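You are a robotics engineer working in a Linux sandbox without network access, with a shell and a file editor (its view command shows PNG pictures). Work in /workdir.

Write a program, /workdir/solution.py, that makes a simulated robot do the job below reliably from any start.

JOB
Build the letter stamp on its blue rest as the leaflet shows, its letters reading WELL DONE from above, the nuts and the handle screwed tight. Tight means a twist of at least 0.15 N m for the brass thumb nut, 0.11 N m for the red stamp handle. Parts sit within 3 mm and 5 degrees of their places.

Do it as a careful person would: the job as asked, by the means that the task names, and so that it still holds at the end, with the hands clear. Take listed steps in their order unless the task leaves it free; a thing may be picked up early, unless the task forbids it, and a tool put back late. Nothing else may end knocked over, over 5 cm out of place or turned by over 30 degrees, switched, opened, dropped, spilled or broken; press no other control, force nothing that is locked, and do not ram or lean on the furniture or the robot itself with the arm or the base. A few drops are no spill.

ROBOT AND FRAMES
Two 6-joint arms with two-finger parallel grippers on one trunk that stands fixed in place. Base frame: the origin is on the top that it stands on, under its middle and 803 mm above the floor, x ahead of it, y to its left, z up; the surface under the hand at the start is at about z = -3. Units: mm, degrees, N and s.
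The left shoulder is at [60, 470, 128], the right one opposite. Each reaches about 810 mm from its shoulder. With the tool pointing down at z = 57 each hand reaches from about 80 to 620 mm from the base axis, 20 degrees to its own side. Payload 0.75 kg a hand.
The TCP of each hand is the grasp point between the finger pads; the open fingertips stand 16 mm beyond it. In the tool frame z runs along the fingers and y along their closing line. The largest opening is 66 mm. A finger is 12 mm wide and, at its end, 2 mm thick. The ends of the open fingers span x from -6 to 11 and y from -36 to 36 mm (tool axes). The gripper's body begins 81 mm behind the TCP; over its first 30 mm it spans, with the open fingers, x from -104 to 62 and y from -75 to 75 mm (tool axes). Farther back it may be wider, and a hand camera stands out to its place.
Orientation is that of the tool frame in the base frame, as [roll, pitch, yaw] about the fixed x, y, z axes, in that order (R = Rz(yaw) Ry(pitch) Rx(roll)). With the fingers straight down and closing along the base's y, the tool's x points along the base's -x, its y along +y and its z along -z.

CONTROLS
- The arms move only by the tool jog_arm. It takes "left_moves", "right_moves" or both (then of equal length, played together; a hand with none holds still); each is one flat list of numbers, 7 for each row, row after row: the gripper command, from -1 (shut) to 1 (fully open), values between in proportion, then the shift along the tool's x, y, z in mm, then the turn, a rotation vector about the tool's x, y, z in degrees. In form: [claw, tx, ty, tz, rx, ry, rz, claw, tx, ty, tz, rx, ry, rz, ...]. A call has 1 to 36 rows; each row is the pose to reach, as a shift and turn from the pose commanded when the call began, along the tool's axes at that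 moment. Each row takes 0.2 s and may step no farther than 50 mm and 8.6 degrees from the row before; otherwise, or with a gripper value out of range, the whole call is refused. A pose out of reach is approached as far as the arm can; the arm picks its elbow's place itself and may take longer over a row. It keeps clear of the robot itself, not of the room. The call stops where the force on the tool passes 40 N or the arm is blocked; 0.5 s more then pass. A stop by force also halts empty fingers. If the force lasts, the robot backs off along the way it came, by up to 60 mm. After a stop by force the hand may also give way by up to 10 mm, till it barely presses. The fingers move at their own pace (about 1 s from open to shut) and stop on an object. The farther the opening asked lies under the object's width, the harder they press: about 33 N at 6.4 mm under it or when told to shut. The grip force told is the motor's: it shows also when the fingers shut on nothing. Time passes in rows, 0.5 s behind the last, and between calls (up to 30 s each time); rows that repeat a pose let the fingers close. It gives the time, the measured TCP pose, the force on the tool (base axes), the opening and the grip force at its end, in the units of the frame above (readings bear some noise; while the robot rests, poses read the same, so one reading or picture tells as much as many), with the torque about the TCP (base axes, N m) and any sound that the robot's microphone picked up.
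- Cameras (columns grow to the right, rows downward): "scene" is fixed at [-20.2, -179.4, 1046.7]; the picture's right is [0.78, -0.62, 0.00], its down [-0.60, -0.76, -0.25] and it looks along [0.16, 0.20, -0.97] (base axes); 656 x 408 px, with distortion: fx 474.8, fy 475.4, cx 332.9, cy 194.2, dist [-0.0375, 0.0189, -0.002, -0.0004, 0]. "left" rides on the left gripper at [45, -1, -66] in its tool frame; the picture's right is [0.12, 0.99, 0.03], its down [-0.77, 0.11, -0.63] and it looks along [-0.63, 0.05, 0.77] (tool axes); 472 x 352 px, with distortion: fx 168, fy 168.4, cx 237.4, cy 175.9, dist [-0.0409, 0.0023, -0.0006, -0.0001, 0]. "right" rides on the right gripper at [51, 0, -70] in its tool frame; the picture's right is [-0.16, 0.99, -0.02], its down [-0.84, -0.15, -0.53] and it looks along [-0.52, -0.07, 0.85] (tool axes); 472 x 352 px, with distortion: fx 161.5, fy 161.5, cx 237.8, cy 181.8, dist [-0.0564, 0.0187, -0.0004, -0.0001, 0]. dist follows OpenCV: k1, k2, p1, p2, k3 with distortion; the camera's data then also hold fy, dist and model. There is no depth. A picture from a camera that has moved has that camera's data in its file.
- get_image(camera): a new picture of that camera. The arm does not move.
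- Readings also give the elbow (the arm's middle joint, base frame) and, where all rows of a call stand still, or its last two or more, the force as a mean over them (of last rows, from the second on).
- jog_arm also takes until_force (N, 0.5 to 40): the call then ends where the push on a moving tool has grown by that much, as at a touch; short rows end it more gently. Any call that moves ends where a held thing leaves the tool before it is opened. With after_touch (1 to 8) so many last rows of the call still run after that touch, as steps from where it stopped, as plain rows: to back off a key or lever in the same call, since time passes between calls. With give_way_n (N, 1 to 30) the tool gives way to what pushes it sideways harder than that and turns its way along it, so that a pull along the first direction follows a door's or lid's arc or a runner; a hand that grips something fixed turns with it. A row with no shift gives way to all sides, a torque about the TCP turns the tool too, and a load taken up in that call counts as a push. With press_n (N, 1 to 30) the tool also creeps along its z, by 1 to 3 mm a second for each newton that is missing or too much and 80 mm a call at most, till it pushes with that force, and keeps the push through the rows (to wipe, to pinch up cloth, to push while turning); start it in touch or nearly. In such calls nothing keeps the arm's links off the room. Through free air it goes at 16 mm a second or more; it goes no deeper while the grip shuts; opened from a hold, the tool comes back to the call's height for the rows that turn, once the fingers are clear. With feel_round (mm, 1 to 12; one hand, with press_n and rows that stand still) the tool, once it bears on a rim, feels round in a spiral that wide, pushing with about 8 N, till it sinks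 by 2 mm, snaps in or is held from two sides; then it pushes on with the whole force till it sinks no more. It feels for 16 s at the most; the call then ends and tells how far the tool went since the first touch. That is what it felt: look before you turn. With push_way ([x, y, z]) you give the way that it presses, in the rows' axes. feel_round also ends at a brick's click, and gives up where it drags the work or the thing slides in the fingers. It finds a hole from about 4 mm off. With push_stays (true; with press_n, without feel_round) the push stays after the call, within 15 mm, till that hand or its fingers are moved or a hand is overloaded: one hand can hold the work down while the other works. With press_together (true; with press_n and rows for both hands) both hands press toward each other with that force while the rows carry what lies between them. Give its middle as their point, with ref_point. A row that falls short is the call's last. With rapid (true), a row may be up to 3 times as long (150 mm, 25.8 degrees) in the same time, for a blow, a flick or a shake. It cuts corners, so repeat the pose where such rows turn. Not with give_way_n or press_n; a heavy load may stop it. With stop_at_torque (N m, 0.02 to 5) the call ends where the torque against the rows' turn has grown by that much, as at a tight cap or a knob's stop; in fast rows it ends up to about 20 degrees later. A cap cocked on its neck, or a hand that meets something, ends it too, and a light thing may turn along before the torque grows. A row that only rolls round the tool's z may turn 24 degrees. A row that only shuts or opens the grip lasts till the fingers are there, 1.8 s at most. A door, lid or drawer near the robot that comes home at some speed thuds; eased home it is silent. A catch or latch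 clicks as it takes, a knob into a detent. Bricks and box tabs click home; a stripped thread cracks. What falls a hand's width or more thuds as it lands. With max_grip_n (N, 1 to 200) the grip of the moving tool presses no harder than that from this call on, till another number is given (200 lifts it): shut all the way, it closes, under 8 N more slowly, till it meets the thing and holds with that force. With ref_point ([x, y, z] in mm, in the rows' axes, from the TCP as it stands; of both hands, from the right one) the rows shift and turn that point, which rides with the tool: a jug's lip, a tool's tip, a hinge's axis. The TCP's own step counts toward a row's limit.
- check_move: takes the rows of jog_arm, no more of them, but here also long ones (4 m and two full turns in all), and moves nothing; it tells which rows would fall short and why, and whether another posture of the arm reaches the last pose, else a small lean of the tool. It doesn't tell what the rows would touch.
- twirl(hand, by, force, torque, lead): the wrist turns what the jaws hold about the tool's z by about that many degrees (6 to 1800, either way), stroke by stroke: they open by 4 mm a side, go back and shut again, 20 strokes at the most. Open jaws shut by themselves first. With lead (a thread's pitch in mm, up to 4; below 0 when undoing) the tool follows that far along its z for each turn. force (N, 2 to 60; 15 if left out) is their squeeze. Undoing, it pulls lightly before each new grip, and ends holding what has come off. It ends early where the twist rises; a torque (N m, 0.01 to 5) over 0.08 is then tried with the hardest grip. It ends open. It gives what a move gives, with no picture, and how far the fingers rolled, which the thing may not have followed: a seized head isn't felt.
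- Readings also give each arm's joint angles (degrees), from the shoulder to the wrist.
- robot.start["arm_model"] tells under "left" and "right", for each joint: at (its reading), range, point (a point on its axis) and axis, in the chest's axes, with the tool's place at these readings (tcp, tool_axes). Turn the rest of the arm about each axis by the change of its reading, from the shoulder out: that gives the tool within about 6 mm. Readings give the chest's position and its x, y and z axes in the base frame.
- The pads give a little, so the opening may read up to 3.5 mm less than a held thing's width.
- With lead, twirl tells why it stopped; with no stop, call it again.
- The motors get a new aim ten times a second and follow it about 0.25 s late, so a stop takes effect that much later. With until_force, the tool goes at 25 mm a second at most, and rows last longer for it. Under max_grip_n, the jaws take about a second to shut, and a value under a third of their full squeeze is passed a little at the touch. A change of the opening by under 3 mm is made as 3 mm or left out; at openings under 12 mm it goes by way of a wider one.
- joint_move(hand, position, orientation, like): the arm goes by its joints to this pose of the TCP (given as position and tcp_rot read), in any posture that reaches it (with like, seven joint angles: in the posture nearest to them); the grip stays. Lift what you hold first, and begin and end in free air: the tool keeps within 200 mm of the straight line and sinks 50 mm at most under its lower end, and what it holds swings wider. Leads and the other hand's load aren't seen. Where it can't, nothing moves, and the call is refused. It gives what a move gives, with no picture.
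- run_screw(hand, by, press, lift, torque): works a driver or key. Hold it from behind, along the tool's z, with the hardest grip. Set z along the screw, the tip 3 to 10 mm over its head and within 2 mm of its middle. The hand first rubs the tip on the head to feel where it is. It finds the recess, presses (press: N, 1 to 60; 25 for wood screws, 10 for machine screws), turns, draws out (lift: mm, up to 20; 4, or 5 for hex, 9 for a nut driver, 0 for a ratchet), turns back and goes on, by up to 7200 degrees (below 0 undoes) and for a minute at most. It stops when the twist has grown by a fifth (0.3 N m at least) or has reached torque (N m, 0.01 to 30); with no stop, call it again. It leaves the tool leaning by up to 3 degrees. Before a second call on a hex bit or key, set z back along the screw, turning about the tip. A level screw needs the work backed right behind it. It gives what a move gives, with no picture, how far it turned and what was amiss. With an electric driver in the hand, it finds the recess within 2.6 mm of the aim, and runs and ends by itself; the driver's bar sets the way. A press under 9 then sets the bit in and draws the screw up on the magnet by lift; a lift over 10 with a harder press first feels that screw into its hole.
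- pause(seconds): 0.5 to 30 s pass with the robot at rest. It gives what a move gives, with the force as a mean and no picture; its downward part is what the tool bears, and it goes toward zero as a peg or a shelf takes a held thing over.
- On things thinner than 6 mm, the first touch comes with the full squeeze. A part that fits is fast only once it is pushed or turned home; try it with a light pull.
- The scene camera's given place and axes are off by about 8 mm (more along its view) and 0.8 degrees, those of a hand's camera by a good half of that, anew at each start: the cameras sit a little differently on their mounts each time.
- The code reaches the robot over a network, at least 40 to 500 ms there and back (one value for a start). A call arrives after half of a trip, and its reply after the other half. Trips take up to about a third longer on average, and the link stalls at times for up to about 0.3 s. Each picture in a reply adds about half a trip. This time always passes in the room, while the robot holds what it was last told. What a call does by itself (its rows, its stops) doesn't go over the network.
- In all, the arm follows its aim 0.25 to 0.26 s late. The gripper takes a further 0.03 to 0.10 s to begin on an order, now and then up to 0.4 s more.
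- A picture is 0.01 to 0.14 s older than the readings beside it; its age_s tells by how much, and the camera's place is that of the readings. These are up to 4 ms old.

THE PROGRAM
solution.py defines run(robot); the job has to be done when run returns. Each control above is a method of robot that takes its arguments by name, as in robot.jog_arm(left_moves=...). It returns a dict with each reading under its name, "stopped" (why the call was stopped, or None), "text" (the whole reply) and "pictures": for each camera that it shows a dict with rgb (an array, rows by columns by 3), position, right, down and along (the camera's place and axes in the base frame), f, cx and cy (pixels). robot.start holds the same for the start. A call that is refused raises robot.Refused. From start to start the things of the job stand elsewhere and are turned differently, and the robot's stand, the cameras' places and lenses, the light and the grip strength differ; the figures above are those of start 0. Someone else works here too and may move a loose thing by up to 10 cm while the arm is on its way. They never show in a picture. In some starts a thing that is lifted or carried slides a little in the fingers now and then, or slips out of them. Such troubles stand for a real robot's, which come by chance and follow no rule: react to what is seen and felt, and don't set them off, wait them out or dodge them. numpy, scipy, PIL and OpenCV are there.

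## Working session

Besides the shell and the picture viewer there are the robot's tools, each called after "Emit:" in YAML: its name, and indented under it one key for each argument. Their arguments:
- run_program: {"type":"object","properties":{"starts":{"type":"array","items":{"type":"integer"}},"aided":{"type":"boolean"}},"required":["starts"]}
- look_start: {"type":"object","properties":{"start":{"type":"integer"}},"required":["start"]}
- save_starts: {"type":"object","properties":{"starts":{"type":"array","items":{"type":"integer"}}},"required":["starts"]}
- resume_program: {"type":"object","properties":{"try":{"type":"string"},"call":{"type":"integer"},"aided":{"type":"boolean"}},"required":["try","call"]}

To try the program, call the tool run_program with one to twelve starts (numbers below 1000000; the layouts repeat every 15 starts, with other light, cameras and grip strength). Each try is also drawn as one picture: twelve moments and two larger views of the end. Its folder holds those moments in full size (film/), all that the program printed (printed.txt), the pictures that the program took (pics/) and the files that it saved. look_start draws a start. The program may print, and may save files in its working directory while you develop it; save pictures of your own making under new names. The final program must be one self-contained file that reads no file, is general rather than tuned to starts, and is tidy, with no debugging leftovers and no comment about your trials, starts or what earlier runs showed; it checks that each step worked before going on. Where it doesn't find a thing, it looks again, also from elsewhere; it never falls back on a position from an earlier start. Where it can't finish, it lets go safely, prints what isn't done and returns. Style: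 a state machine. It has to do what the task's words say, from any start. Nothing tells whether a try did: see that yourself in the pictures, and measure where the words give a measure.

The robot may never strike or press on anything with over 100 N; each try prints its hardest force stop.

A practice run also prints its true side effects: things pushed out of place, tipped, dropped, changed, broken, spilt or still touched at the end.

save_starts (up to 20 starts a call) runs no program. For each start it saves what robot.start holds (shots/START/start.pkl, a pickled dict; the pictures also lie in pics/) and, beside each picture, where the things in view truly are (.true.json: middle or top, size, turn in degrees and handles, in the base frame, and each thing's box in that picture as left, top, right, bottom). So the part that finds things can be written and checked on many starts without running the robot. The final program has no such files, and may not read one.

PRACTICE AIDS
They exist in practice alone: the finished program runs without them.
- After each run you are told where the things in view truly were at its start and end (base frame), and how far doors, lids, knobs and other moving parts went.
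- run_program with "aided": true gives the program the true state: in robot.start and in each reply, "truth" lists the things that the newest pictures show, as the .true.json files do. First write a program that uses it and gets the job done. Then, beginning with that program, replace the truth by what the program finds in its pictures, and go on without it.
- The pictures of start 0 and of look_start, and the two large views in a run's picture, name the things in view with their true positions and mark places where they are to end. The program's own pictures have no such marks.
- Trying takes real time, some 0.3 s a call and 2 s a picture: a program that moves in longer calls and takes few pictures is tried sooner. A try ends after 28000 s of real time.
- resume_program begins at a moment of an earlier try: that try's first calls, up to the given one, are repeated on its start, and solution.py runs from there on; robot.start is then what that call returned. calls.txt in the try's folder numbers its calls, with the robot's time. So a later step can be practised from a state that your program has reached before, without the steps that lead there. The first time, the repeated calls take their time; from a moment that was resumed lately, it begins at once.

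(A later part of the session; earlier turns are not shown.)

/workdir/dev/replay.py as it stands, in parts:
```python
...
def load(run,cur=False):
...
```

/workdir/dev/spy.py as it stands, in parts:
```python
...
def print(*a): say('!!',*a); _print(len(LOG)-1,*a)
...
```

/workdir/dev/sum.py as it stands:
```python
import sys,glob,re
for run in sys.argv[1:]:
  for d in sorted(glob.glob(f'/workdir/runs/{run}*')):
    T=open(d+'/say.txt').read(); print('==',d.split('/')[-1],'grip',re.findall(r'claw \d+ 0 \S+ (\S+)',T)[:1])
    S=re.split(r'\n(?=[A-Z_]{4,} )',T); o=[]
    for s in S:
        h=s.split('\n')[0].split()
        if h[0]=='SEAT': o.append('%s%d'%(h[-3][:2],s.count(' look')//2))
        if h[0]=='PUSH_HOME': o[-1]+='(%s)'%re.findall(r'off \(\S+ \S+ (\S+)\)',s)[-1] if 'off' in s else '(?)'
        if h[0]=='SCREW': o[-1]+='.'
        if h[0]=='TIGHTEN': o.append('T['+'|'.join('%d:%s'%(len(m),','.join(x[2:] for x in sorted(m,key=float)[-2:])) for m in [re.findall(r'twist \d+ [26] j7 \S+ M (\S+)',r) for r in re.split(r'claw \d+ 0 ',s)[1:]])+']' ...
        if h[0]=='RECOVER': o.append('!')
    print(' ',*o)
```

```bash
cd /workdir && sed -i "s/        h=s.split('\\\\n')\[0\].split()/        h=s.split('\\\\n')[0].split() or ['']/" dev/sum.py && python dev/sum.py 024; grep -n "^[A-Z_]\{4,\} \|!!" runs/024_start22/say.txt | sed -n 60,140p
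```

```text
== 024_start20 grip ['32.9']
  fr1(-0.5) W1(1.2) E1(1.1) L1(0.7) L1(0.3) D1(1.0) O1(1.7) N1(1.0) E1(-0.2) pl1(0.2) nu1........ T[8:26,28] nu1....... T[12:21,22|12:21,22|10:25,28] T[3:29,30] ha1... T[3:21,23]
== 024_start21 grip ['32.7']
  fr1(-0.4) W1(1.5) E1(3.0) L1(0.4) L1(0.2) D1(1.2) O1(0.9) N1(1.1) E1(0.6) pl1(0.2) nu1...... T[6:23,31] nu1..... T[12:19,20|9:25,29] T[1:36] ha1... T[4:22,22]
== 024_start22 grip ['33.3']
  fr1(-0.4) W1(0.9) E1(0.7) L1(0.8) L1(0.3) D1(-0.0) O1(0.9) N1(1.0) E1(0.7) pl1(0.4) nu1...... T[6:24,27] ! ! nu1..... T[12:20,21|12:22,23|3:24,29] T[5:23,37] ha1.. T[4:25,25]
327:SNAP 269
328:FIND letter O
333:FOUND letter O (128.3 192.8 1.0) -3 tilt 0
334:GRASP letter O t=564 s=0.962
340:CARRY letter O t=574 s=0.962
344:SEAT letter O t=584 s=0.962
351:PUSH_HOME letter O t=592 s=0.962
354:RELEASE letter O t=595 s=0.962
358:SNAP 292
359:FIND letter N
364:FOUND letter N (126.5 155.5 2.5) 85 tilt 0
365:GRASP letter N t=609 s=0.962
372:CARRY letter N t=624 s=0.962
376:SEAT letter N t=637 s=0.962
384:PUSH_HOME letter N t=647 s=0.962
387:RELEASE letter N t=649 s=0.962
391:SNAP 318
392:FIND letter E
397:FOUND letter E (131.3 267.6 0.6) -179 tilt 0
398:GRASP letter E t=662 s=0.962
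404:CARRY letter E t=680 s=0.962
408:SEAT letter E t=688 s=0.962
416:PUSH_HOME letter E t=698 s=0.962
419:RELEASE letter E t=701 s=0.962
423:CHECK_LETTERS letter E t=705 s=0.962
427:SNAP 346
428:GRASP plate t=712 s=0.963
435:CARRY plate t=730 s=0.962
440:SEAT plate t=741 s=0.962
447:PUSH_HOME plate t=749 s=0.962
450:RELEASE plate t=752 s=0.962
454:SNAP 367
455:GRASP nut t=756 s=0.962
462:CARRY nut t=770 s=0.962
466:SEAT nut t=780 s=0.962
476:SCREW nut t=803 s=0.962
485:SCREW nut t=823 s=0.962
492:SCREW nut t=840 s=0.962
499:SCREW nut t=857 s=0.962
506:SCREW nut t=874 s=0.962
513:SCREW nut t=897 s=0.962
521:TIGHTEN nut t=912 s=0.962
535:RELEASE nut t=930 s=0.962
539:SNAP 455
540:GRASP nut t=933 s=0.962
547:!! nut: the fingers did not close on it
548:RECOVER nut t=950 s=0.962
551:SNAP 464
552:GRASP nut t=955 s=0.962
555:!! nut: it is no longer where it lay
556:RECOVER nut t=960 s=0.962
559:SNAP 468
560:FIND nut
565:FOUND nut (-2.2 -188.9 2.4) 1 tilt 0
566:GRASP nut t=971 s=0.962
572:CARRY nut t=985 s=0.962
576:SEAT nut t=996 s=0.962
587:SCREW nut t=1019 s=0.962
594:SCREW nut t=1036 s=0.962
602:SCREW nut t=1054 s=0.962
609:SCREW nut t=1071 s=0.962
616:SCREW nut t=1091 s=0.962
625:TIGHTEN nut t=1104 s=0.962
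670:RELEASE nut t=1162 s=0.962
674:TIGHTEN nut t=1165 s=0.962
687:RELEASE nut t=1186 s=0.962
691:SNAP 595
692:GRASP handle t=1189 s=0.962
699:CARRY handle t=1206 s=0.962
703:SEAT handle t=1216 s=0.963
713:SCREW handle t=1239 s=0.963
720:SCREW handle t=1256 s=0.962
728:TIGHTEN handle t=1276 s=0.962
739:CENTRE handle t=1293 s=0.962
748:RELEASE handle t=1302 s=0.962
752:SNAP 654
753:CHECK_STAMP handle t=1305 s=0.962
760:!! The handle sits 3.2 mm from its place.
761:FINISH handle t=1324 s=0.963
764:!! The stamp is built.
```

```bash
cd /workdir && sed -n 539,572p runs/024_start22/say.txt; sed -n 739,764p runs/024_start22/say.txt; cat dev/tr.py; grep -n "^[A-Z_]\{4,\} \|!!" runs/024_start20/say.txt | head -40 | cut -c1-70
```

```text
SNAP 455
GRASP nut t=933 s=0.962
  go 457 r (3 -188 58) err (-1.0 -0.4 0.0) 0.4 F (-0 0 2) j7 -13
 look 458 nu:56/0.54/4.3m0.4 nu:55/0.42/1.9m0.2
  go 459 r (5 -188 42) err (0.1 -1.5 -0.4) 0.2 F (0 1 1) j7 -8
  go 460 r (6 -187 28) err (0.3 -0.6 0.5) 0.2 F (-0 0 2) j7 -8
 look 461 nu:56/0.39/2.5m0.2 nu:63/0.46/3.5m0.5
  claw 462 0 0.0 25.9
!! nut: the fingers did not close on it
RECOVER nut t=950 s=0.962
  claw 463 37 37.0 0.1
  go 464 r (6 -185 108) err (-0.3 0.6 0.0) 0.5 F (0 1 -3) j7 -9
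SNAP 464
GRASP nut t=955 s=0.962
  go 465 r (11 -189 50) err (1.1 -0.8 -0.1) 0.4 F (0 1 2) j7 66
 look 466 nu:60/0.27/1.8m0.1 nu:51/0.39/2.8m0.3 MISSING ['nut']
!! nut: it is no longer where it lay
RECOVER nut t=960 s=0.962
  claw 467 37 37.0 0.0
  go 468 r (10 -190 107) err (-0.6 -1.0 -0.6) 0.3 F (0 0 -3) j7 66
SNAP 468
FIND nut
  go 469 r (23 -191 130) err (0.1 -1.1 -0.4) 0.1 F (1 1 -1) j7 98
 look 470 | guess 0.48@0,-189 0.29@-68,-198 0.25@-34,-69
  go 471 r (14 -189 95) err (-0.5 0.4 -0.2) 0.2 F (0 0 2) j7 99
 look 472 | guess 0.46@-1,-188 0.13@5,-171 0.13@13,-171 nu:39/0.75/1.1
FOUND nut (-2.2 -188.9 2.4) 1 tilt 0
GRASP nut t=971 s=0.962
  go 473 r (-3 -187 47) err (0.0 -0.8 -0.4) 0.4 F (-1 -0 2) j7 -6
 look 474 nu:54/0.59/2.7 nu:50/0.63/2.9
  go 475 r (-3 -187 18) err (-0.4 -0.8 -1.2) 0.3 F (-0 0 2) j7 -6
 look 476 nu:56/0.65/4.0 nu:56/0.65/2.8
  claw 477 0 20.4 33.2
CARRY nut t=985 s=0.962
CENTRE handle t=1293 s=0.962
 look 644 re:155/0.71/0.6 fr:84/0.90/1.3 pl:130/0.78/1.4 off (-0.3 -0.4 1.2)
  go 645 r (193 19 78) err (0.3 -1.6 0.6) 0.3 F (-2 -8 0) j7 -149
 look 646 re:155/0.67/1.7 fr:83/0.91/0.9 pl:130/0.77/3.0 off (-0.3 -0.5 1.2)
  go 647 r (193 20 78) err (0.2 -1.8 0.6) 0.4 F (-1 -9 -1) j7 -149
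 look 648 re:157/0.68/0.7 fr:84/0.91/1.3 pl:129/0.81/4.3 pl:129/0.82/3.3 off (-0.2 -0.5 1.3)
  go 649 r (194 21 79) err (0.2 -1.9 0.8) 0.6 F (-2 -10 -1) j7 -149
 look 650 re:158/0.61/1.1 re:158/0.61/0.3 fr:85/0.89/0.6 pl:130/0.77/4.1 pl:130/0.79/4.5 off (-0.2 -0.6 1.3)
  go 651 r (194 21 80) err (0.2 -1.9 0.5) 0.5 F (-1 -10 -1) j7 -149
RELEASE handle t=1302 s=0.962
  claw 652 46 45.9 0.1
  go 653 r (194 22 128) err (0.2 0.3 2.6) 0.3 F (0 0 -2) j7 -149
 look 654 re:264/0.59/3.7 re:265/0.60/3.8 fr:96/0.76/0.3 pl:163/0.78/4.3 pl:163/0.78/3.7 ha:56/0.77/3.1 off (0.0 -0.6 0.2)
SNAP 654
CHECK_STAMP handle t=1305 s=0.962
  go 656 r (206 5 126) err (0.7 -2.6 1.0) 0.5 F (-0 -0 -1) j7 119
 look 657 off (0.0 -0.6 0.2)
 look 658 re:261/0.80/2.9 fr:99/0.46/0.7 fr:99/0.46/0.3 pl:178/0.88/1.4 nu:54/0.73/3.6m0.6 nu:50/0.78/3.4 nu:44/0.77/3.3 ha:54/0.87/2.7 off (0.0 -0.2 -1.5)
  go 659 r (208 27 126) err (0.1 1.8 0.6) 0.3 F (-2 -6 -2) j7 50
 look 660 off (0.0 -0.2 -1.5)
 look 661 re:285/0.77/4.6 re:270/0.75/4.1 fr:102/0.94/2.5 pl:176/0.79/4.3 pl:176/0.81/4.0 nu:34/0.68/4.8 nu:44/0.70/3.0 nu:46/0.71/2.0 ha:58/0.85/3.7 ha:56/0.84/3.1 off (0.3 0.8 -3.0)
!! The handle sits 3.2 mm from its place.
FINISH handle t=1324 s=0.963
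  claw 662 66 65.8 0.0
  go 663 r (279 -310 136) err (-1.4 -0.2 0.8) 0.5 F (2 2 -0) j7 38
!! The stamp is built.
import sys,glob,pickle
# tr.py run names from to
L=pickle.load(open(sorted(glob.glob(f'/workdir/runs/{sys.argv[1]}*'))[0]+'/log.pkl','rb')); N=sys.argv[2].split(','); last=None
for i in range(int(sys.argv[3]),min(int(sys.argv[4])+1,len(L))):
    if L[i][0]=='get_image':
        s=' '.join('%s(%d %d %d)/%d/%d'%(t['name'].split()[-1][0] if 'block' not in t['name'] else t['name'][:3],*t['centre'],t['yaw'],t['tilt']) for t in L[i][2]['truth'] if 'yaw' in t and any(n in t['name'] for n in N))
        if s!=last: print(i,s)
        last=s
2:GET_BEARINGS rest t=0 s=1.000
5:FIND rest
10:FOUND rest (155.8 -57.8 -3.5) -100 tilt 0
28:SNAP 23
29:FIND frame
35:FOUND frame (71.7 -259.0 14.2) -91 tilt 0
36:FIND plate
114:FOUND plate (153.2 -268.8 14.7) -81 tilt 0
115:FIND nut
126:FOUND nut (-3.8 -321.3 10.3) -5 tilt 0
127:FIND nut
136:FOUND nut (-4.7 -202.0 9.5) 5 tilt 0
137:FIND handle
142:FOUND handle (-4.2 -261.8 5.1) 1 tilt 0
143:GRASP frame t=319 s=1.036
149:CARRY frame t=333 s=1.037
154:SEAT frame t=345 s=1.036
160:PUSH_HOME frame t=351 s=1.036
163:RELEASE frame t=353 s=1.036
167:SNAP 149
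168:FIND letter W
174:FOUND letter W (95.0 229.3 6.4) 89 tilt 0
175:GRASP letter W t=370 s=1.036
181:CARRY letter W t=384 s=1.037
185:SEAT letter W t=397 s=1.037
192:PUSH_HOME letter W t=405 s=1.037
195:RELEASE letter W t=408 s=1.037
199:SNAP 174
200:FIND letter E
205:FOUND letter E (98.7 269.0 4.4) 176 tilt 0
206:GRASP letter E t=422 s=1.037
213:CARRY letter E t=440 s=1.037
217:SEAT letter E t=449 s=1.038
225:PUSH_HOME letter E t=460 s=1.038
228:RELEASE letter E t=462 s=1.039
232:SNAP 200
233:FIND letter L
238:FOUND letter L (91.8 149.5 5.9) -88 tilt 0
239:GRASP letter L t=477 s=1.039
245:CARRY letter L t=490 s=1.039
```

```bash
cd /workdir && cat dev/show.py dev/h1.py dev/lib.py dev/replay.py dev/build.py; ls dev; grep FOUND runs/024_start22/say.txt
```

```text
import sys,pickle,cv2,glob,numpy as np
# show.py run cols zoom idx...   (idx with suffix r: raw; zoom<0: crop around the fingertips)
d=sorted(glob.glob(f'/workdir/runs/{sys.argv[1]}*'))[0]
L=pickle.load(open(d+'/log.pkl','rb')); F=pickle.load(open(d+'/fits.pkl','rb')); cols=int(sys.argv[2]); z=abs(float(sys.argv[3])); ims=[]
for t in sys.argv[4:]:
    i=int(t.rstrip('r')); n,k,r=L[i]; p=r['pictures'][k['camera']]; a=cv2.imdecode(p['rgb'],1)[...,::-1].astype(float)
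    im=cv2.resize((255*np.clip(a/np.percentile(a,99.5),0,1)**.8).astype(np.uint8),None,fx=z,fy=z,interpolation=cv2.INTER_CUBIC)
    if t[-1]!='r':
        for _,_,P,W in {f[1]:f for f in F if f[0]==i}.values():
            for u,w in zip(P.astype(float),W): cv2.circle(im,tuple(int(x) for x in np.rint((u+.5)*z-.5)),int(z>1.9),(0,255,0) if w>.3 else (255,0,255),-1)
    if float(sys.argv[3])<0: im=im[int(70*z):int(230*z),int(156*z):int(316*z)].copy()
    else: im=im[:int(250*z)].copy()
    cv2.putText(im,t,(4,14),0,.5,(255,255,255),1); ims.append(im)
while len(ims)%cols: ims.append(np.zeros_like(ims[0]))
cv2.imwrite('/workdir/v/a.png',np.vstack([np.hstack(ims[i:i+cols]) for i in range(0,len(ims),cols)]))
import pickle,glob,cv2,numpy as np,sys
# h1.py run name half zoom cols idx...
d=glob.glob('/workdir/runs/%s*'%sys.argv[1])[0]; L=pickle.load(open(d+'/log.pkl','rb')); F=pickle.load(open(d+'/fits.pkl','rb'))
ims=[]; h,z,cols=map(int,sys.argv[3:6])
for t in sys.argv[6:]:
    i=int(t.rstrip('r')); n,k,r=L[i]; p=r['pictures'][k['camera']]; a=cv2.imdecode(p['rgb'],1)[...,::-1].astype(float)
    f=[f for f in F if f[0]==i and sys.argv[2] in f[1]][-1]; P=f[2].astype(float); c=np.int32(P.mean(0))
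    a=np.pad(a,((h,h),(h,h),(0,0)))[c[1]:c[1]+2*h,c[0]:c[0]+2*h]
    im=cv2.resize((255*np.clip(a/np.percentile(a,99),0,1)**.7).astype(np.uint8),None,fx=z,fy=z,interpolation=cv2.INTER_CUBIC)
    if t[-1]!='r':
        for u,w in zip(P-c+h,f[3]): cv2.circle(im,tuple(int(x) for x in np.rint((u+.5)*z-.5)),1,(0,255,0) if w>.3 else (255,0,255),-1)
    cv2.putText(im,t,(4,14),0,.5,(255,255,255),1); ims.append(im)
cv2.imwrite('/workdir/v/a.png',np.vstack([np.hstack(ims[i:i+cols]) for i in range(0,len(ims),cols)]))
import glob,pickle,sys,time
for _f in sorted(glob.glob('/workdir/src/[a-y]_*.py')): exec(compile(open(_f).read(),_f,'exec'))
np.set_printoptions(suppress=True,precision=2,linewidth=200)
def canvas(pic,z=2): return cv2.resize((255*np.clip(pic.rgb[...,::-1]/np.percentile(pic.rgb,99.5),0,1)**.8).astype(np.uint8),None,fx=z,fy=z,interpolation=cv2.INTER_CUBIC)
def draw(im,fit,z=2):
    if not fit.count: return
    for u,w in zip(fit.edges.pixels,fit.weights/fit.edges.trust): cv2.circle(im,tuple(int(x) for x in np.rint((u+.5)*z-.5)),1,(0,255,0) if w>.3 else (255,0,255),-1)
def grid(ims,cols,out='/workdir/v/a.png'):
    ims=list(ims)
    while len(ims)%cols: ims.append(np.zeros_like(ims[0]))
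    cv2.imwrite(out,np.vstack([np.hstack(ims[i:i+cols]) for i in range(0,len(ims),cols)]))
import sys,glob,pickle,os
def load(run,cur=False):
    d=sorted(glob.glob(f'/workdir/runs/{run}*'))[0]; g={'__name__':'sol'}
    exec(compile(open('/workdir/solution.py' if cur else d+'/solution.py').read(),'sol','exec'),g)
    L=pickle.load(open(d+'/log.pkl','rb')); cv2=g['cv2']
    class End(BaseException): pass
    class R:
        start=L[0][2]; i=0
        class Refused(Exception): pass
        def __getattr__(s,n):
            def f(**k):
                R.i+=1
                if R.i>=len(L) or L[R.i][0]!=n: raise End()
                r=dict(L[R.i][2])
                if 'pictures' in r: r['pictures']={c:dict(p,rgb=cv2.imdecode(p['rgb'],1)) for c,p in r['pictures'].items()}
                return r
            return f
    def go():
        g['_print']=lambda *a:None
        g['SNAP']=None; R.i=sum(x[0]=='skip' for x in L)
        try:
            if 'begin' in g: g['begin'](g['Spy'](R()))
            else: g['J'][0]=g['Job'](g['Spy'](R())); g['J'][0].run()
        except End: pass
    return g,L,R,go
import sys,glob
s=''.join(open(f).read() for f in sorted(glob.glob('/workdir/src/[a-z]_*.py')))
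for f in sys.argv[1:]:
    if ':' in f: s+='\nRESUME=%r\n'%glob.glob('/workdir/runs/%s*/state%s.pkl'%tuple(f.split(':')))[0]
    else: s+='\n\n'+open('/workdir/dev/'+f+'.py').read()
open('/workdir/solution.py','w').write(s); compile(s,'s','exec'); print(len(s.splitlines()),'lines')
base0.py
build.py
c1.py
c2.py
calls.py
crop.py
d0.py
d1.py
ed.py
f1.py
f2.py
f3.py
fit0.py
g1.py
h1.py
h2.py
h3.py
h4.py
h5.py
k1.py
k2.py
kin0.py
l1.py
l2.py
lib.py
m1.py
m2.pkl
m2.py
m3.py
mont.py
plot.py
r1.py
replay.py
sc.py
show.py
spy.py
sum.py
t.py
tr.py
x1.py
x2.py
x3.py
x4.py
x5.py
x6.py
x7.py
xb.py
FOUND rest (193.1 18.1 -5.2) -101 tilt 0
FOUND frame (57.2 -259.3 10.1) -91 tilt 0
FOUND plate (137.3 -255.6 9.7) -95 tilt 0
FOUND nut (2.6 -284.1 6.5) -0 tilt 0
FOUND nut (4.8 -189.9 15.2) 7 tilt 0
FOUND handle (0.1 -242.0 1.3) -1 tilt 0
FOUND letter W (129.9 305.1 2.5) -175 tilt 0
FOUND letter E (84.2 230.7 1.0) -5 tilt 0
FOUND letter L (86.7 304.8 3.3) -92 tilt 0
FOUND letter L (81.0 156.3 4.3) -178 tilt 0
FOUND letter D (129.4 230.4 3.8) 174 tilt 0
FOUND letter O (128.3 192.8 1.0) -3 tilt 0
FOUND letter N (126.5 155.5 2.5) 85 tilt 0
FOUND letter E (131.3 267.6 0.6) -179 tilt 0
FOUND nut (-2.2 -188.9 2.4) 1 tilt 0
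```

```bash
cd /workdir && sed -n 36,142p runs/024_start20/say.txt | grep -v "^  go" | cut -c1-170; grep -n -A12 "FIND nut" runs/024_start22/say.txt | head -24 | cut -c1-170
```

```text
FIND plate
 look 30 | guess 0.38@74,-106 0.36@134,-232 0.35@132,-272
 look 32 | guess 0.40@5,-266 0.38@37,-210 0.38@-7,-148
 look 34 | guess 0.48@5,-262 pl:226/0.67/4.4m0.1
 look 37 | guess 0.39@41,-208 0.28@15,-234 pl:139/0.59/3.2m0.4 pl:143/0.26/3.2m0.2
 look 40 | guess 0.42@-9,-140 0.31@5,-170 pl:172/0.44/3.2m0.2 pl:131/0.26/3.8m0.3
 look 42 | guess 0.40@66,-110 pl:158/0.32/2.4m0.2
 look 44 | guess 0.41@152,-254 0.36@128,-232 pl:133/0.39/1.6m0.1 pl:170/0.40/0.5m0.1
 look 46 | guess 0.36@152,-254 0.29@136,-284 pl:141/0.45/1.8m0.1 pl:172/0.43/2.8m0.1
 look 48 | guess 0.44@269,-236 0.39@313,-238 0.37@151,-270
 look 50 | guess 0.43@281,-238 pl:172/0.34/2.1m0.1
 look 53 | guess 0.37@289,-230 0.35@325,-228 pl:172/0.38/2.8m0.2 pl:172/0.41/4.8m0.2
 look 55 | guess 0.37@153,-254 pl:226/0.50/2.0m0.2
 look 57 | guess 0.41@278,-234 0.34@318,-236 0.31@232,-190
 look 59 | guess 0.32@216,-186 0.31@248,-210 0.29@254,-182 pl:168/0.23/2.6m0.2 pl:144/0.18/0.8m0.2
 look 61 | guess 0.34@165,58 0.34@147,112 0.31@91,8
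 look 63 | guess 0.30@169,64 0.29@187,58 0.28@141,66 pl:226/0.33/1.6m0.1 pl:216/0.33/3.5m0.2
 look 65 | guess 0.37@87,10 0.33@81,-12 pl:172/0.30/1.5m0.2 pl:172/0.34/2.1m0.1
 look 67 | guess 0.34@275,-42 0.34@291,2 0.31@189,56
 look 69 | guess 0.33@291,-52 pl:172/0.25/2.3m0.1
 look 71 | guess 0.33@303,10 0.32@287,0 pl:166/0.26/3.8m0.3 pl:225/0.18/4.2m0.1
 look 73 | guess 0.32@179,62 pl:226/0.35/2.1m0.2
 look 75 | guess 0.32@302,-14 0.32@318,98 0.30@286,-18
 look 77 | guess 0.31@308,-4 0.31@298,-24 0.27@326,-38 pl:172/0.25/4.2m0.2 pl:202/0.18/3.4m0.1
 look 79 | guess 0.33@300,2 0.31@304,-18 0.30@288,-42 pl:172/0.24/2.8m0.2 pl:220/0.22/3.1m0.2
 look 82 | guess 0.40@144,314 0.32@94,270 0.27@140,264
 look 84 | guess 0.37@152,328 0.29@124,320 pl:141/0.37/2.5m0.2 pl:146/0.37/3.1m0.2
 look 86 | guess 0.35@92,278 0.18@102,246 pl:226/0.41/1.7m0.2 pl:193/0.19/3.3m0.1
 look 88 | guess 0.23@152,240 0.22@126,272 0.22@150,274 pl:213/0.24/3.8m0.3 pl:146/0.28/4.9m0.2
 look 90 | guess 0.29@135,262 0.28@41,274 0.27@133,316
 look 92 | guess 0.32@51,274 pl:144/0.32/2.5m0.3
 look 94 | guess 0.23@199,124 0.20@313,166 0.18@195,360
 look 97 | guess 0.25@362,168 0.24@316,116 0.22@288,114
 look 99 | guess 0.34@374,168 pl:145/0.26/1.8m0.2
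 look 102 | guess 0.36@152,-254 0.35@140,-236 0.34@44,-210
 look 104 | guess 0.37@71,-108 0.34@41,-130 0.33@35,-188
 look 106 | guess 0.40@73,-110 pl:154/0.24/1.7m0.2
 look 108 | guess 0.45@152,-254 0.43@154,-270 0.33@134,-238 pl:226/0.44/2.0m0.2 pl:226/0.64/2.1
FOUND plate (153.2 -268.8 14.7) -81 tilt 0
FIND nut
 look 110 | guess 0.12@143,-167 0.11@121,-324 0.11@263,-253
 look 112 | guess 0.14@114,-294 0.14@113,-311 0.13@112,-327
 look 114 | guess 0.12@384,-255 0.10@379,-174 0.10@379,-185
 look 116 | guess 0.38@-3,-320 0.28@-3,-201 0.14@116,-313
 look 118 | guess 0.36@-3,-321 0.11@14,-335 0.09@-28,-344 nu:45/0.81/1.4
FOUND nut (-3.8 -321.3 10.3) -5 tilt 0
FIND nut
 look 120 | guess 0.28@-3,-202 0.16@123,-170 0.16@116,-293
 look 122 | guess 0.14@113,-292 0.14@94,-286 0.13@113,-281
 look 124 | guess 0.13@143,-167 0.11@119,-309 0.11@121,-323
 look 126 | guess 0.36@-3,-201 0.11@14,-188 0.10@18,-205 nu:44/0.72/1.1
FOUND nut (-4.7 -202.0 9.5) 5 tilt 0
FIND handle
 look 128 | guess 0.70@-4,-260 0.13@-18,-258 0.09@96,-309
 look 130 | guess 0.69@-4,-261 0.11@9,-259 0.09@-22,-244 ha:54/0.90/1.9
FOUND handle (-4.2 -261.8 5.1) 1 tilt 0
46:FIND nut
47-  go 37 r (115 -229 131) err (-0.1 0.7 0.5) 0.4 F (-0 -2 -1) j7 79
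48- look 38 | guess 0.32@70,-339 0.29@35,-339 0.27@97,-333
49-  go 39 r (200 -230 130) err (0.3 0.1 0.1) 0.2 F (-1 -3 -0) j7 61
50- look 40 | guess 0.25@161,-335 0.24@169,-324 0.24@154,-336
51-  go 41 r (30 -230 131) err (-0.4 -0.2 0.9) 0.3 F (1 -2 -2) j7 98
52- look 42 | guess 0.45@3,-281 0.45@7,-188 0.34@24,-338
53-  go 43 r (20 -282 95) err (0.9 -0.5 0.3) 0.3 F (-2 3 2) j7 103
54- look 44 | guess 0.50@3,-284 0.16@-11,-287 0.15@16,-281 nu:44/0.75/0.8
55-FOUND nut (2.6 -284.1 6.5) -0 tilt 0
56:FIND nut
57-  go 45 r (29 -230 130) err (-0.7 -0.3 -0.5) 0.4 F (-1 -2 -1) j7 98
58- look 46 | guess 0.46@7,-188 0.31@24,-338 0.29@12,-323
59-  go 47 r (22 -188 94) err (-0.3 0.2 -0.6) 0.4 F (0 -3 -0) j7 99
60- look 48 | guess 0.51@6,-186 0.17@-1,-173 0.15@25,-177 nu:47/0.77/1.2m0.4 nu:48/0.31/2.2m0.2
61-  go 49 r (116 -230 131) err (0.6 -0.1 0.6) 0.4 F (1 3 -0) j7 78
62- look 50 | guess 0.30@69,-338 0.27@22,-337 0.27@34,-339
63-  go 51 r (200 -230 131) err (-0.2 0.1 0.6) 0.4 F (-1 -3 -1) j7 61
64- look 52 | guess 0.26@169,-323 0.25@275,-213 0.25@155,-337
65-   # 53 {'right hand out of reach, appro': "row 9 (row 9: the arm would meet the robot's body; short by 6.0 mm and 0.0 degre"}
66-   # 54 {'right hand out of reach, appro': "row 20 (row 20: the arm would meet the robot's body; short by 11.0 mm and 0.0 de"}
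67-   # 55 {'right hand out of reach, appro': "row 1 (row 1: the arm would meet the robot's body; short by 5.0 mm and 0.0 degre"}
68-   # 56 {'right hand out of reach, appro': "row 16 (row 16: the arm would meet the robot's body; short by 18.0 mm and 0.0 de"}
--
```

```bash
cd /workdir && cat src/b_parts.py src/c_belief.py src/d_things.py
```

```text
# The parts at their nominal size, in mm. Each part's origin is the middle of its underside.
REST_LENGTH, REST_WIDTH, REST_FLOOR = 176.67, 84.01, 7.29
LEDGE_FROM, LEDGE_TO, LEDGE_WIDTH, LEDGE_TOP = 50.36, 74.34, 60.02, 15.25
WALL_THICK, WALL_TOP = 3.06, 21.22
FRAME_LENGTH, FRAME_WIDTH, FRAME_THICK = 144.00, 55.58, 9.67
SLOT_WIDTH, SLOT_PITCH, ROW_PITCH = 14.44, 20.09, 32.58
STUD_AT, STUD_WIDTH, STUD_TOP, COLLAR_WIDTH, COLLAR_TOP = 57.49, 5.44, 37.17, 9.34, 20.89
PLATE_LENGTH, PLATE_WIDTH, PLATE_THICK, PLATE_HOLE, PLATE_STUD_TOP = 143.85, 53.42, 8.66, 7.09, 15.88
HEAD_WIDTH, STEM_WIDTH, STEM_TOP, BLOCK_TOP = 16.84, 13.20, 14.06, 25.05
NUT_WIDTH, NUT_TOP, NUT_HOLE = 21.36, 12.40, 7.56
HANDLE_FOOT = ((0, 20), (12, 20), (18, 15))
HANDLE_KNOB = ((18, 15), (26.3, 30), (38.2, 30.9), (40.5, 25), (42, 8))
THREAD_PITCH = 1.0

PALE, DARK = (0.1, 0.3, 0.9), (-0.6, -0.6, -0.3)
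BLUE, RED, BRIGHT = (-0.8, -0.1, 0.6), (0.45, -0.9, 0.0), (0.6, 0.6, 0.5)


def slot_place(row, column):
    """The middle of a slot in the frame's axes: x runs along the words, y up the letters."""
    return (column - 1.5) * SLOT_PITCH, (0.5 - row) * ROW_PITCH


def rest_shape():
    shape = Shape(3.0, REST_FLOOR)
    shape.prism(rectangle(REST_LENGTH, REST_WIDTH), 0, REST_FLOOR, BLUE)
    length, middle = LEDGE_TO - LEDGE_FROM, (LEDGE_TO + LEDGE_FROM) / 2
    for end in (-1, 1):
        shape.prism(rectangle(length, LEDGE_WIDTH, end * middle), REST_FLOOR, LEDGE_TOP)
        shape.prism(rectangle(WALL_THICK, LEDGE_WIDTH + 2 * WALL_THICK, end * (LEDGE_TO + WALL_THICK / 2)),
                    REST_FLOOR, WALL_TOP)
        for side in (-1, 1):
            shape.prism(rectangle(length, WALL_THICK, end * middle, side * (LEDGE_WIDTH + WALL_THICK) / 2),
                        REST_FLOOR, WALL_TOP)
    return shape.done()


def frame_shape():
    shape = Shape(3.0, FRAME_THICK)
    shape.prism(rectangle(FRAME_LENGTH, FRAME_WIDTH), 0, FRAME_THICK, PALE)
    for row, column in itertools.product(range(2), range(4)):
        shape.hole(rectangle(SLOT_WIDTH, SLOT_WIDTH, *slot_place(row, column)), FRAME_THICK, PALE)
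    for x in (-STUD_AT, STUD_AT):
        shape.prism(polygon(COLLAR_WIDTH, x, sides=12), FRAME_THICK, COLLAR_TOP, foot=False)
        shape.prism(polygon(STUD_WIDTH, x, sides=12), COLLAR_TOP, STUD_TOP, foot=False)
    return shape.done()


def plate_shape():
    shape = Shape(3.0, PLATE_THICK)
    shape.prism(rectangle(PLATE_LENGTH, PLATE_WIDTH), 0, PLATE_THICK)
    for x in (-STUD_AT, STUD_AT):
        shape.hole(polygon(PLATE_HOLE, x, sides=12), PLATE_THICK)
    shape.prism(polygon(STUD_WIDTH, sides=12), PLATE_THICK, PLATE_STUD_TOP, PALE, creases=False)
    return shape.done()


def arc(x, width, start, end):
    angles = np.radians(np.linspace(start, end, 25))
    return list(zip(x + width * np.cos(angles), 5.4 * np.sin(angles)))


DARK_LETTERS = "EA"
STROKES = {
    "W": [[(-5.4, 5.4), (-2.7, -5.4), (0, 2.2), (2.7, -5.4), (5.4, 5.4)]],
    "E": [[(4, 5.4), (-3.8, 5.4), (-3.8, -5.4), (4, -5.4)], [(-3.8, 0), (2.6, 0)]],
    "L": [[(-3.5, 5.4), (-3.5, -5.4), (4, -5.4)]],
    "D": [[(-3.5, 5.4), (-3.5, -5.4)] + arc(-1, 5.5, -90, 90) + [(-3.5, 5.4)]],
    "O": [arc(0, 4.4, 0, 360)],
    "N": [[(-3.8, -5.4), (-3.8, 5.4), (3.8, -5.4), (3.8, 5.4)]],
    "A": [[(-4.4, -5.4), (0, 5.4), (4.4, -5.4)], [(-2.7, -1.6), (2.7, -1.6)]],
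    "T": [[(-4.4, 5.4), (4.4, 5.4)], [(0, 5.4), (0, -5.4)]],
}


def glyph(letter):
    """A picture of the letter, 20 mm square at 20 pixels a mm, with rows along y."""
    sheet = np.zeros((401, 401), np.uint8)
    return cv2.polylines(sheet, [np.int32(np.rint(np.multiply(stroke, 20) + 200)) for stroke in STROKES[letter]], False, 1, 41)


def block_shape(letter):
    shape = Shape(2.0, BLOCK_TOP)
    shape.prism(rectangle(HEAD_WIDTH, HEAD_WIDTH), STEM_TOP, BLOCK_TOP)
    shape.prism(rectangle(STEM_WIDTH, STEM_WIDTH), 0, STEM_TOP)
    for contour in cv2.findContours(glyph(letter), cv2.RETR_LIST, cv2.CHAIN_APPROX_NONE)[0]:
        corners = np.insert(contour[::-36, 0] / 20 - 10, 2, BLOCK_TOP, axis=1)
        for start, end in zip(corners, np.roll(corners, -1, 0)):
            shape.edge(start, end, (0, 0, 1), (0, 0, -1), DARK if letter in DARK_LETTERS else BRIGHT, mark=True)
    return shape.done()


def nut_shape():
    shape = Shape(2.0, NUT_TOP)
    shape.prism(polygon(NUT_WIDTH, sides=10), 0, NUT_TOP)
    shape.hole(polygon(NUT_HOLE, sides=10), NUT_TOP)
    return shape.done()


def handle_shape():
    shape = Shape(2.0, HANDLE_KNOB[2][0])
    shape.lathe(HANDLE_FOOT, RED)
    shape.lathe(HANDLE_KNOB, RED)
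    return shape.done()


def finger_shape(opening):
    """Both fingers in the tool's axes: three straight outline edges each, and their bulk."""
    shape = Shape(4.0, 0.0)
    tip, heel, root = np.array([[8.4, -0.25, 16.0], [-1.55, -0.25, 16.0], [-23.7, 5.95, -44.2]])
    nail, back = np.array([[8.4, 1.8, 16.0], [17.2, 21.85, -29.2]])
    blade = [tip, heel, root, nail, (-1.5, 1.5, 16), (20, 6, -44), (20, 28, -44), (-23.5, 28, -44)]
    knuckle = [(x, y, z) for x, z in ((19, -36), (33, -52), (33, -80), (-30, -80), (-23, -44)) for y in (6, 45)]
    for side in (-1, 1):
        def placed(points):
            return np.add(points, (0, opening / 2, 0)) * (1, side, 1)
        for start, end in ((root, heel), (heel, tip), (nail, back)):
            shape.edge(*placed([end, start])[::side], (1, 0, 0), (-1, 0, 0), DARK)
        shape.lump(placed(blade))
        shape.lump(placed(knuckle))
    return shape.done()


# ------------------------------------------------------------------ belief

class Belief:
    """One Gaussian over all that is only roughly known: the arms' errors, the cameras'
    mounts, the parts' common scale and each thing's pose. Entries are kept by key."""

    def __init__(self):
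        self.mean, self.cov, self.slots = np.zeros(0), np.zeros((0, 0)), {}
        self.asked = set()

    def __getitem__(self, key):
        self.asked.add(key)
        return self.mean[self.slots[key]]

    def reset(self, key, spread):
        """Start the entry afresh: zero, give or take the spread."""
        if key not in self.slots:
            self.slots[key] = len(self.mean) + np.arange(len(spread))
            self.mean = np.pad(self.mean, (0, len(spread)))
            self.cov = np.pad(self.cov, (0, len(spread)))
        self.fade(key, spread, 0.0)

    def fade(self, key, spread, kept):
        """Forget all but a share of what was learnt about the entry."""
        slot = self.slots[key]
        self.mean[slot] *= kept
        self.cov[slot] *= kept
        self.cov[:, slot] *= kept
        self.loosen(key, np.multiply(spread, np.sqrt(1 - kept ** 2)))

    def loosen(self, key, spread):
        slot = self.slots[key]
        self.cov[slot, slot] += np.square(spread)

    def slope(self, function):
        """The function's value and its derivative by the entries that it reads."""
        self.asked = set()
        value = function()
        slope = np.zeros((len(value), len(self.mean)))
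        for i in np.concatenate([self.slots[key] for key in self.asked]):
            self.mean[i] += 0.01
            slope[:, i] = (function() - value) / 0.01
            self.mean[i] -= 0.01
        return value, slope

    def learn(self, function, weight, pull, floor):
        """Take in that the function's value is about zero (an iterated Kalman step).

        weight and pull are the measurement's normal equations, floor its least error.
        """
        before = self.mean.copy()
        for _ in range(4):
            value, slope = self.slope(function)
            spread = slope @ self.cov @ slope.T + np.diag(np.square(floor))
            gain = self.cov @ slope.T @ np.linalg.inv(np.eye(len(value)) + weight @ spread)
            after = before + gain @ (pull - weight @ (value + slope @ (before - self.mean)))
            change, self.mean = abs(after - self.mean).max(), after
            if change < 0.5:
                break
        self.cov = self.cov - gain @ weight @ slope @ self.cov
        self.cov = (self.cov + self.cov.T) / 2


class Table:
    known = True

    def __init__(self, belief):
        self.belief = belief
        belief.reset(self, [4.0])

    def pose(self):
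        return flat(z=self.belief[self][0] - 4.0)


class Fingers:
    """A hand's fingers as a thing to be seen."""

    name, shaky = "fingers", 1.0

    def __init__(self, hand):
        self.pose, self.shape = hand.pose, finger_shape(hand.opening)

    @staticmethod
    def scale():
        return 1.0

    size = scale


class Linkage:
    """The kinematics of one arm, from its told model."""

    JOINTS = [0, 1, 3, 4, 5, 6]

    def __init__(self, model, chest):
        self.at, self.range, points, axes = (np.array(model[key], float)[self.JOINTS]
                                             for key in ("at", "range", "point", "axis"))
        self.points, self.axes = points + chest, unit(axes)
        self.tool = pose(np.add(model["tcp"], chest), Rotation.from_matrix(np.transpose(model["tool_axes"])).as_matrix())

    def chain(self, angles):
        """The tool's pose, and each joint's axis and a point on it."""
        rotation, shift, axes, points = np.eye(3), np.zeros(3), [], []
        for axis, point, angle in zip(self.axes, self.points, angles - self.at):
            axes.append(rotation @ axis)
            points.append(rotation @ point + shift)
            rotation = rotation @ turn(axis * angle)
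            shift = points[-1] - rotation @ point
        return pose(shift, rotation) @ self.tool, np.array(axes), np.array(points)

    def slope(self, angles):
        """The tool's pose, and its shift and turn for a degree of each joint."""
        tool, axes, points = self.chain(angles)
        return tool, np.vstack([np.radians(np.cross(axes, tool[:3, 3] - points).T), axes.T])

    def load(self, angles):
        """Roughly the torque of the arm's own weight at each joint, in N m."""
        tool, axes, points = self.chain(angles)
        torques = np.zeros(6)
        for joint, end in ((1, points[2]), (2, points[4]), (4, tool[:3, 3])):
            lever = (points[joint] + end) / 2 - points[:joint + 1]
            torques[:joint + 1] += 0.0075 * (lever[:, 0] * axes[:joint + 1, 1] - lever[:, 1] * axes[:joint + 1, 0])
        return torques

    def solve(self, goal, angles):
        """Joint angles near the given ones that reach the goal, or None; the last joint is left free."""
        weights = np.array([1, 1, 1, 4, 4, 4.0])
        for _ in range(60):
            tool, slope = self.slope(angles)
            miss = np.r_[goal[:3, 3] - tool[:3, 3], turn_of(goal @ inv(tool))] * weights
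            if norm(miss) < 0.003:
                return angles
            slope = slope * weights[:, None]
            step = np.linalg.solve(slope.T @ slope + 0.01 * np.eye(6), slope.T @ miss)
            angles = angles + step * min(1, 20 / abs(step).max())
            angles[:5] = np.clip(angles[:5], *self.range[:5].T)
        return None


class Arm:
    """Where a hand and its camera truly are: the readings, corrected by the believed errors."""

    PLAY = (0.25, 0.25, 0.25, 0.1, 0.1, 0.1)
    known = True

    def __init__(self, belief, side, start):
        self.belief, self.side = belief, side
        self.linkage = Linkage(start["arm_model"][side], np.round(start["chest position"]))
        belief.reset((side, "joints"), (0.9, 0.9, 0.9, 2.4, 1.5, 2.2))
        belief.reset((side, "sag"), (0.001, 0.15, 0.2, 0.4, 0.4, 0.001))
        belief.reset((side, "stand"), (3.0, 3.0, 2.5, 0.5, 0.5, 0.3))
        belief.reset((side, "mount"), (3.0, 3.0, 8.0, 0.4, 0.4, 0.4))
        belief.reset((side, "play"), self.PLAY)
        self.read = None
        self.take(start)
        self.mount = inv(self.read) @ Picture(start["pictures"][side]).told

    def take(self, reply):
        """Take over the readings of a reply."""
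        rotation = Rotation.from_euler("xyz", reply[self.side + "_tcp_rot"], degrees=True).as_matrix()
        self.opening = reply[self.side + "_width"]
        self.read_at(pose(reply[self.side + "_position"], rotation),
                     np.array(reply[self.side + "_joint angles"], float)[Linkage.JOINTS])

    def read_at(self, tool, angles):
        """Take over a reading of the tool's pose, which is finer than that of the angles."""
        if self.read is not None:
            travel = norm(six_of(inv(self.read) @ tool) * (1, 1, 1, 2, 2, 2))
            self.belief.fade((self.side, "play"), self.PLAY, np.exp(-travel / 60))
        solved = self.linkage.solve(tool, angles)
        self.read, self.angles = tool, angles if solved is None or abs(solved - angles).max() > 1 else solved
        self.load = self.linkage.load(self.angles)

    def pose(self, angles=None):
        angles, load = (self.angles, self.load) if angles is None else (angles, self.linkage.load(angles))
        joints, sag, stand, play = (self.belief[self.side, key] for key in ("joints", "sag", "stand", "play"))
        shoulder = pose(self.linkage.points[0])
        return shoulder @ nudge(stand) @ inv(shoulder) @ self.linkage.chain(angles + joints + sag * load)[0] @ nudge(play)

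    def camera(self):
        return self.pose() @ self.mount @ nudge(self.belief[self.side, "mount"])
```

```bash
cd /workdir && python dev/show.py 024_start20 2 1.8 30r 44 55 108 && cp v/a.png v/b.png && sed -n 68,100p runs/024_start22/say.txt | cut -c1-200; python - <<'E'
import pickle
L=pickle.load(open('/workdir/runs/024_start22/log.pkl','rb'))
for t in L[0][2]['truth']: print(t)
E
```

```text
   # 56 {'right hand out of reach, appro': "row 16 (row 16: the arm would meet the robot's body; short by 18.0 mm and 0.0 de"}
   # 57 {'right hand out of reach, appro': "row 1 (row 1: the arm would meet the robot's body; short by 5.0 mm and 0.0 degre"}
   # 58 {'right hand out of reach, appro': "row 21 (row 21: the arm would meet the robot's body; short by 13.0 mm and 0.0 de"}
  go 59 r (284 -236 126) err (-1.1 -5.6 -4.3) 0.6 F (-3 -2 -1) j7 48
 look 60 | guess 0.24@335,-193 0.24@325,-215 0.23@374,-216
  go 61 r (184 -321 96) err (-0.6 1.6 0.9) 0.3 F (1 2 1) j7 51
 look 62 | guess 0.25@149,-345 0.24@165,-334 0.22@180,-324 nu:49/0.34/1.2m0.2 nu:47/0.29/1.3m0.3
  go 63 r (291 -213 96) err (0.4 0.1 0.6) 0.2 F (-3 -3 -1) j7 49
 look 64 | guess 0.23@284,-209 0.17@266,-190 0.16@251,-208 nu:52/0.34/1.2m0.2 nu:34/0.25/1.4m0.1
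  go 65 r (172 -338 95) err (0.8 -0.3 0.4) 0.4 F (2 2 0) j7 51
 look 66 | guess 0.27@149,-347 0.24@178,-325 0.23@164,-335 nu:49/0.45/1.1m0.2 nu:49/0.34/1.6m0.1
  go 67 r (351 -194 95) err (0.3 -0.8 -0.2) 0.3 F (-2 -3 -1) j7 44
 look 68 | guess 0.22@344,-184 0.20@356,-209 0.20@333,-208 nu:54/0.24/1.2m0.2 nu:54/0.20/1.0m0.0
  go 69 r (340 -215 95) err (-0.5 -0.3 0.0) 0.1 F (4 3 -0) j7 43
 look 70 | guess 0.20@331,-210 0.19@342,-191 0.18@348,-212 nu:49/0.32/2.2m0.2 nu:57/0.30/0.8m0.3
  go 71 r (390 -217 95) err (0.5 -0.1 -0.2) 0.2 F (-4 -3 -1) j7 38
 look 72 | guess 0.19@362,-213 0.17@383,-215 0.17@349,-193 nu:49/0.23/0.8m0.2 nu:54/0.35/3.2m0.2
  go 73 r (151 1 129) err (0.9 0.8 -1.3) 0.2 F (-1 -5 -2) j7 80
 look 74 | guess 0.24@142,-66 0.23@234,-3 0.20@67,17
  go 75 r (157 -66 95) err (-0.5 0.6 -0.1) 0.1 F (0 5 0) j7 77
 look 76 | guess 0.20@143,-73 0.20@157,-75 0.16@156,-90 nu:49/0.36/1.2m0.3 nu:49/0.29/2.1m0.2
  go 77 r (249 -3 95) err (0.0 -0.1 0.4) 0.2 F (-2 -5 -0) j7 69
 look 78 | guess 0.18@240,0 0.17@247,21 0.17@243,11 nu:51/0.27/0.6m0.1 nu:49/0.24/1.1m0.2
  go 79 r (122 26 95) err (-0.8 0.2 0.0) 0.2 F (-1 -5 -1) j7 84
 look 80 | guess 0.22@63,24 0.18@57,1 0.16@48,42 nu:53/0.21/1.3m0.1 nu:49/0.28/1.3m0.1
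  go 81 r (200 0 130) err (0.1 0.2 0.1) 0.2 F (-0 4 -0) j7 74
 look 82 | guess 0.26@276,-6 0.24@291,-19 0.23@287,45
  go 83 r (292 -8 95) err (0.5 -1.4 0.1) 0.1 F (-3 -4 -0) j7 64
 look 84 | guess 0.23@301,-19 0.21@299,-29 0.20@288,13 nu:57/0.22/0.8m0.2 nu:57/0.27/1.0m0.1
  go 85 r (307 -21 94) err (0.2 -1.2 -0.8) 0.1 F (4 7 1) j7 62
 look 86 | guess 0.21@303,-33 0.19@302,-21 0.15@311,-32 nu:49/0.27/2.4m0.3 nu:54/0.23/1.7m0.1
  go 87 r (302 46 96) err (-0.7 0.7 0.9) 0.2 F (-4 -8 -2) j7 65
 look 88 | guess 0.17@299,53 0.16@290,22 0.15@263,60 nu:49/0.20/1.2m0.1 nu:53/0.25/1.3m0.2
{'name': 'blue stamp rest', 'centre': [198.0, 14.0, 2.0], 'size': [171.0, 82.0, 20.0], 'yaw': -101.0, 'tilt': 0, 'foot_top_z': [-8.0, 13.0]}
{'name': 'white letter frame', 'centre': [60.0, -261.0, 27.0], 'size': [140.0, 54.0, 36.0], 'yaw': 88.0, 'tilt': 0, 'foot_top_z': [9.0, 45.0]}
{'name': 'red letter block', 'centre': [137.0, 302.0, 13.0], 'size': [17.0, 17.0, 24.0], 'yaw': -176.0, 'tilt': 0, 'foot_top_z': [1.0, 25.0]}
{'name': 'yellow letter block', 'centre': [88.0, 229.0, 13.0], 'size': [17.0, 17.0, 24.0], 'yaw': -6.0, 'tilt': 0, 'foot_top_z': [1.0, 25.0]}
{'name': 'green letter block', 'centre': [85.0, 155.0, 13.0], 'size': [17.0, 17.0, 24.0], 'yaw': -177.0, 'tilt': 0, 'foot_top_z': [1.0, 25.0]}
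{'name': 'green letter block', 'centre': [91.0, 303.0, 13.0], 'size': [17.0, 17.0, 24.0], 'yaw': -92.0, 'tilt': 0, 'foot_top_z': [1.0, 25.0]}
{'name': 'blue letter block', 'centre': [134.0, 227.0, 13.0], 'size': [17.0, 17.0, 24.0], 'yaw': 174.0, 'tilt': 0, 'foot_top_z': [1.0, 25.0]}
{'name': 'orange letter block', 'centre': [133.0, 190.0, 13.0], 'size': [17.0, 17.0, 24.0], 'yaw': -2.0, 'tilt': 0, 'foot_top_z': [1.0, 25.0]}
{'name': 'purple letter block', 'centre': [131.0, 153.0, 13.0], 'size': [17.0, 17.0, 24.0], 'yaw': -94.0, 'tilt': 0, 'foot_top_z': [1.0, 25.0]}
{'name': 'yellow letter block', 'centre': [136.0, 264.0, 13.0], 'size': [17.0, 17.0, 24.0], 'yaw': -178.0, 'tilt': 0, 'foot_top_z': [1.0, 25.0]}
{'name': 'brown back plate', 'centre': [140.0, -258.0, 17.0], 'size': [140.0, 52.0, 16.0], 'yaw': 84.0, 'tilt': 0, 'foot_top_z': [9.0, 25.0]}
{'name': 'brass thumb nut', 'centre': [10.0, -188.0, 6.0], 'size': [22.0, 21.0, 12.0], 'yaw': 36.0, 'tilt': 0, 'foot_top_z': [0.0, 12.0]}
{'name': 'brass thumb nut', 'centre': [6.0, -286.0, 6.0], 'size': [22.0, 21.0, 12.0], 'yaw': 53.0, 'tilt': 0, 'foot_top_z': [0.0, 12.0]}
{'name': 'red stamp handle', 'centre': [4.0, -244.0, 20.0], 'size': [31.0, 31.0, 41.0], 'yaw': 74.0, 'tilt': 0, 'foot_top_z': [0.0, 41.0]}
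{'name': 'letter stamp leaflet', 'centre': [569.0, -45.0, 119.0], 'size': [401.0, 184.0, 253.0], 'yaw': -98.0, 'tilt': 0, 'foot_top_z': [-8.0, 245.0]}
{'name': 'pink letter block', 'centre': [86.0, 192.0, 13.0], 'size': [17.0, 17.0, 24.0], 'yaw': -92.0, 'tilt': 0, 'foot_top_z': [1.0, 25.0]}
```

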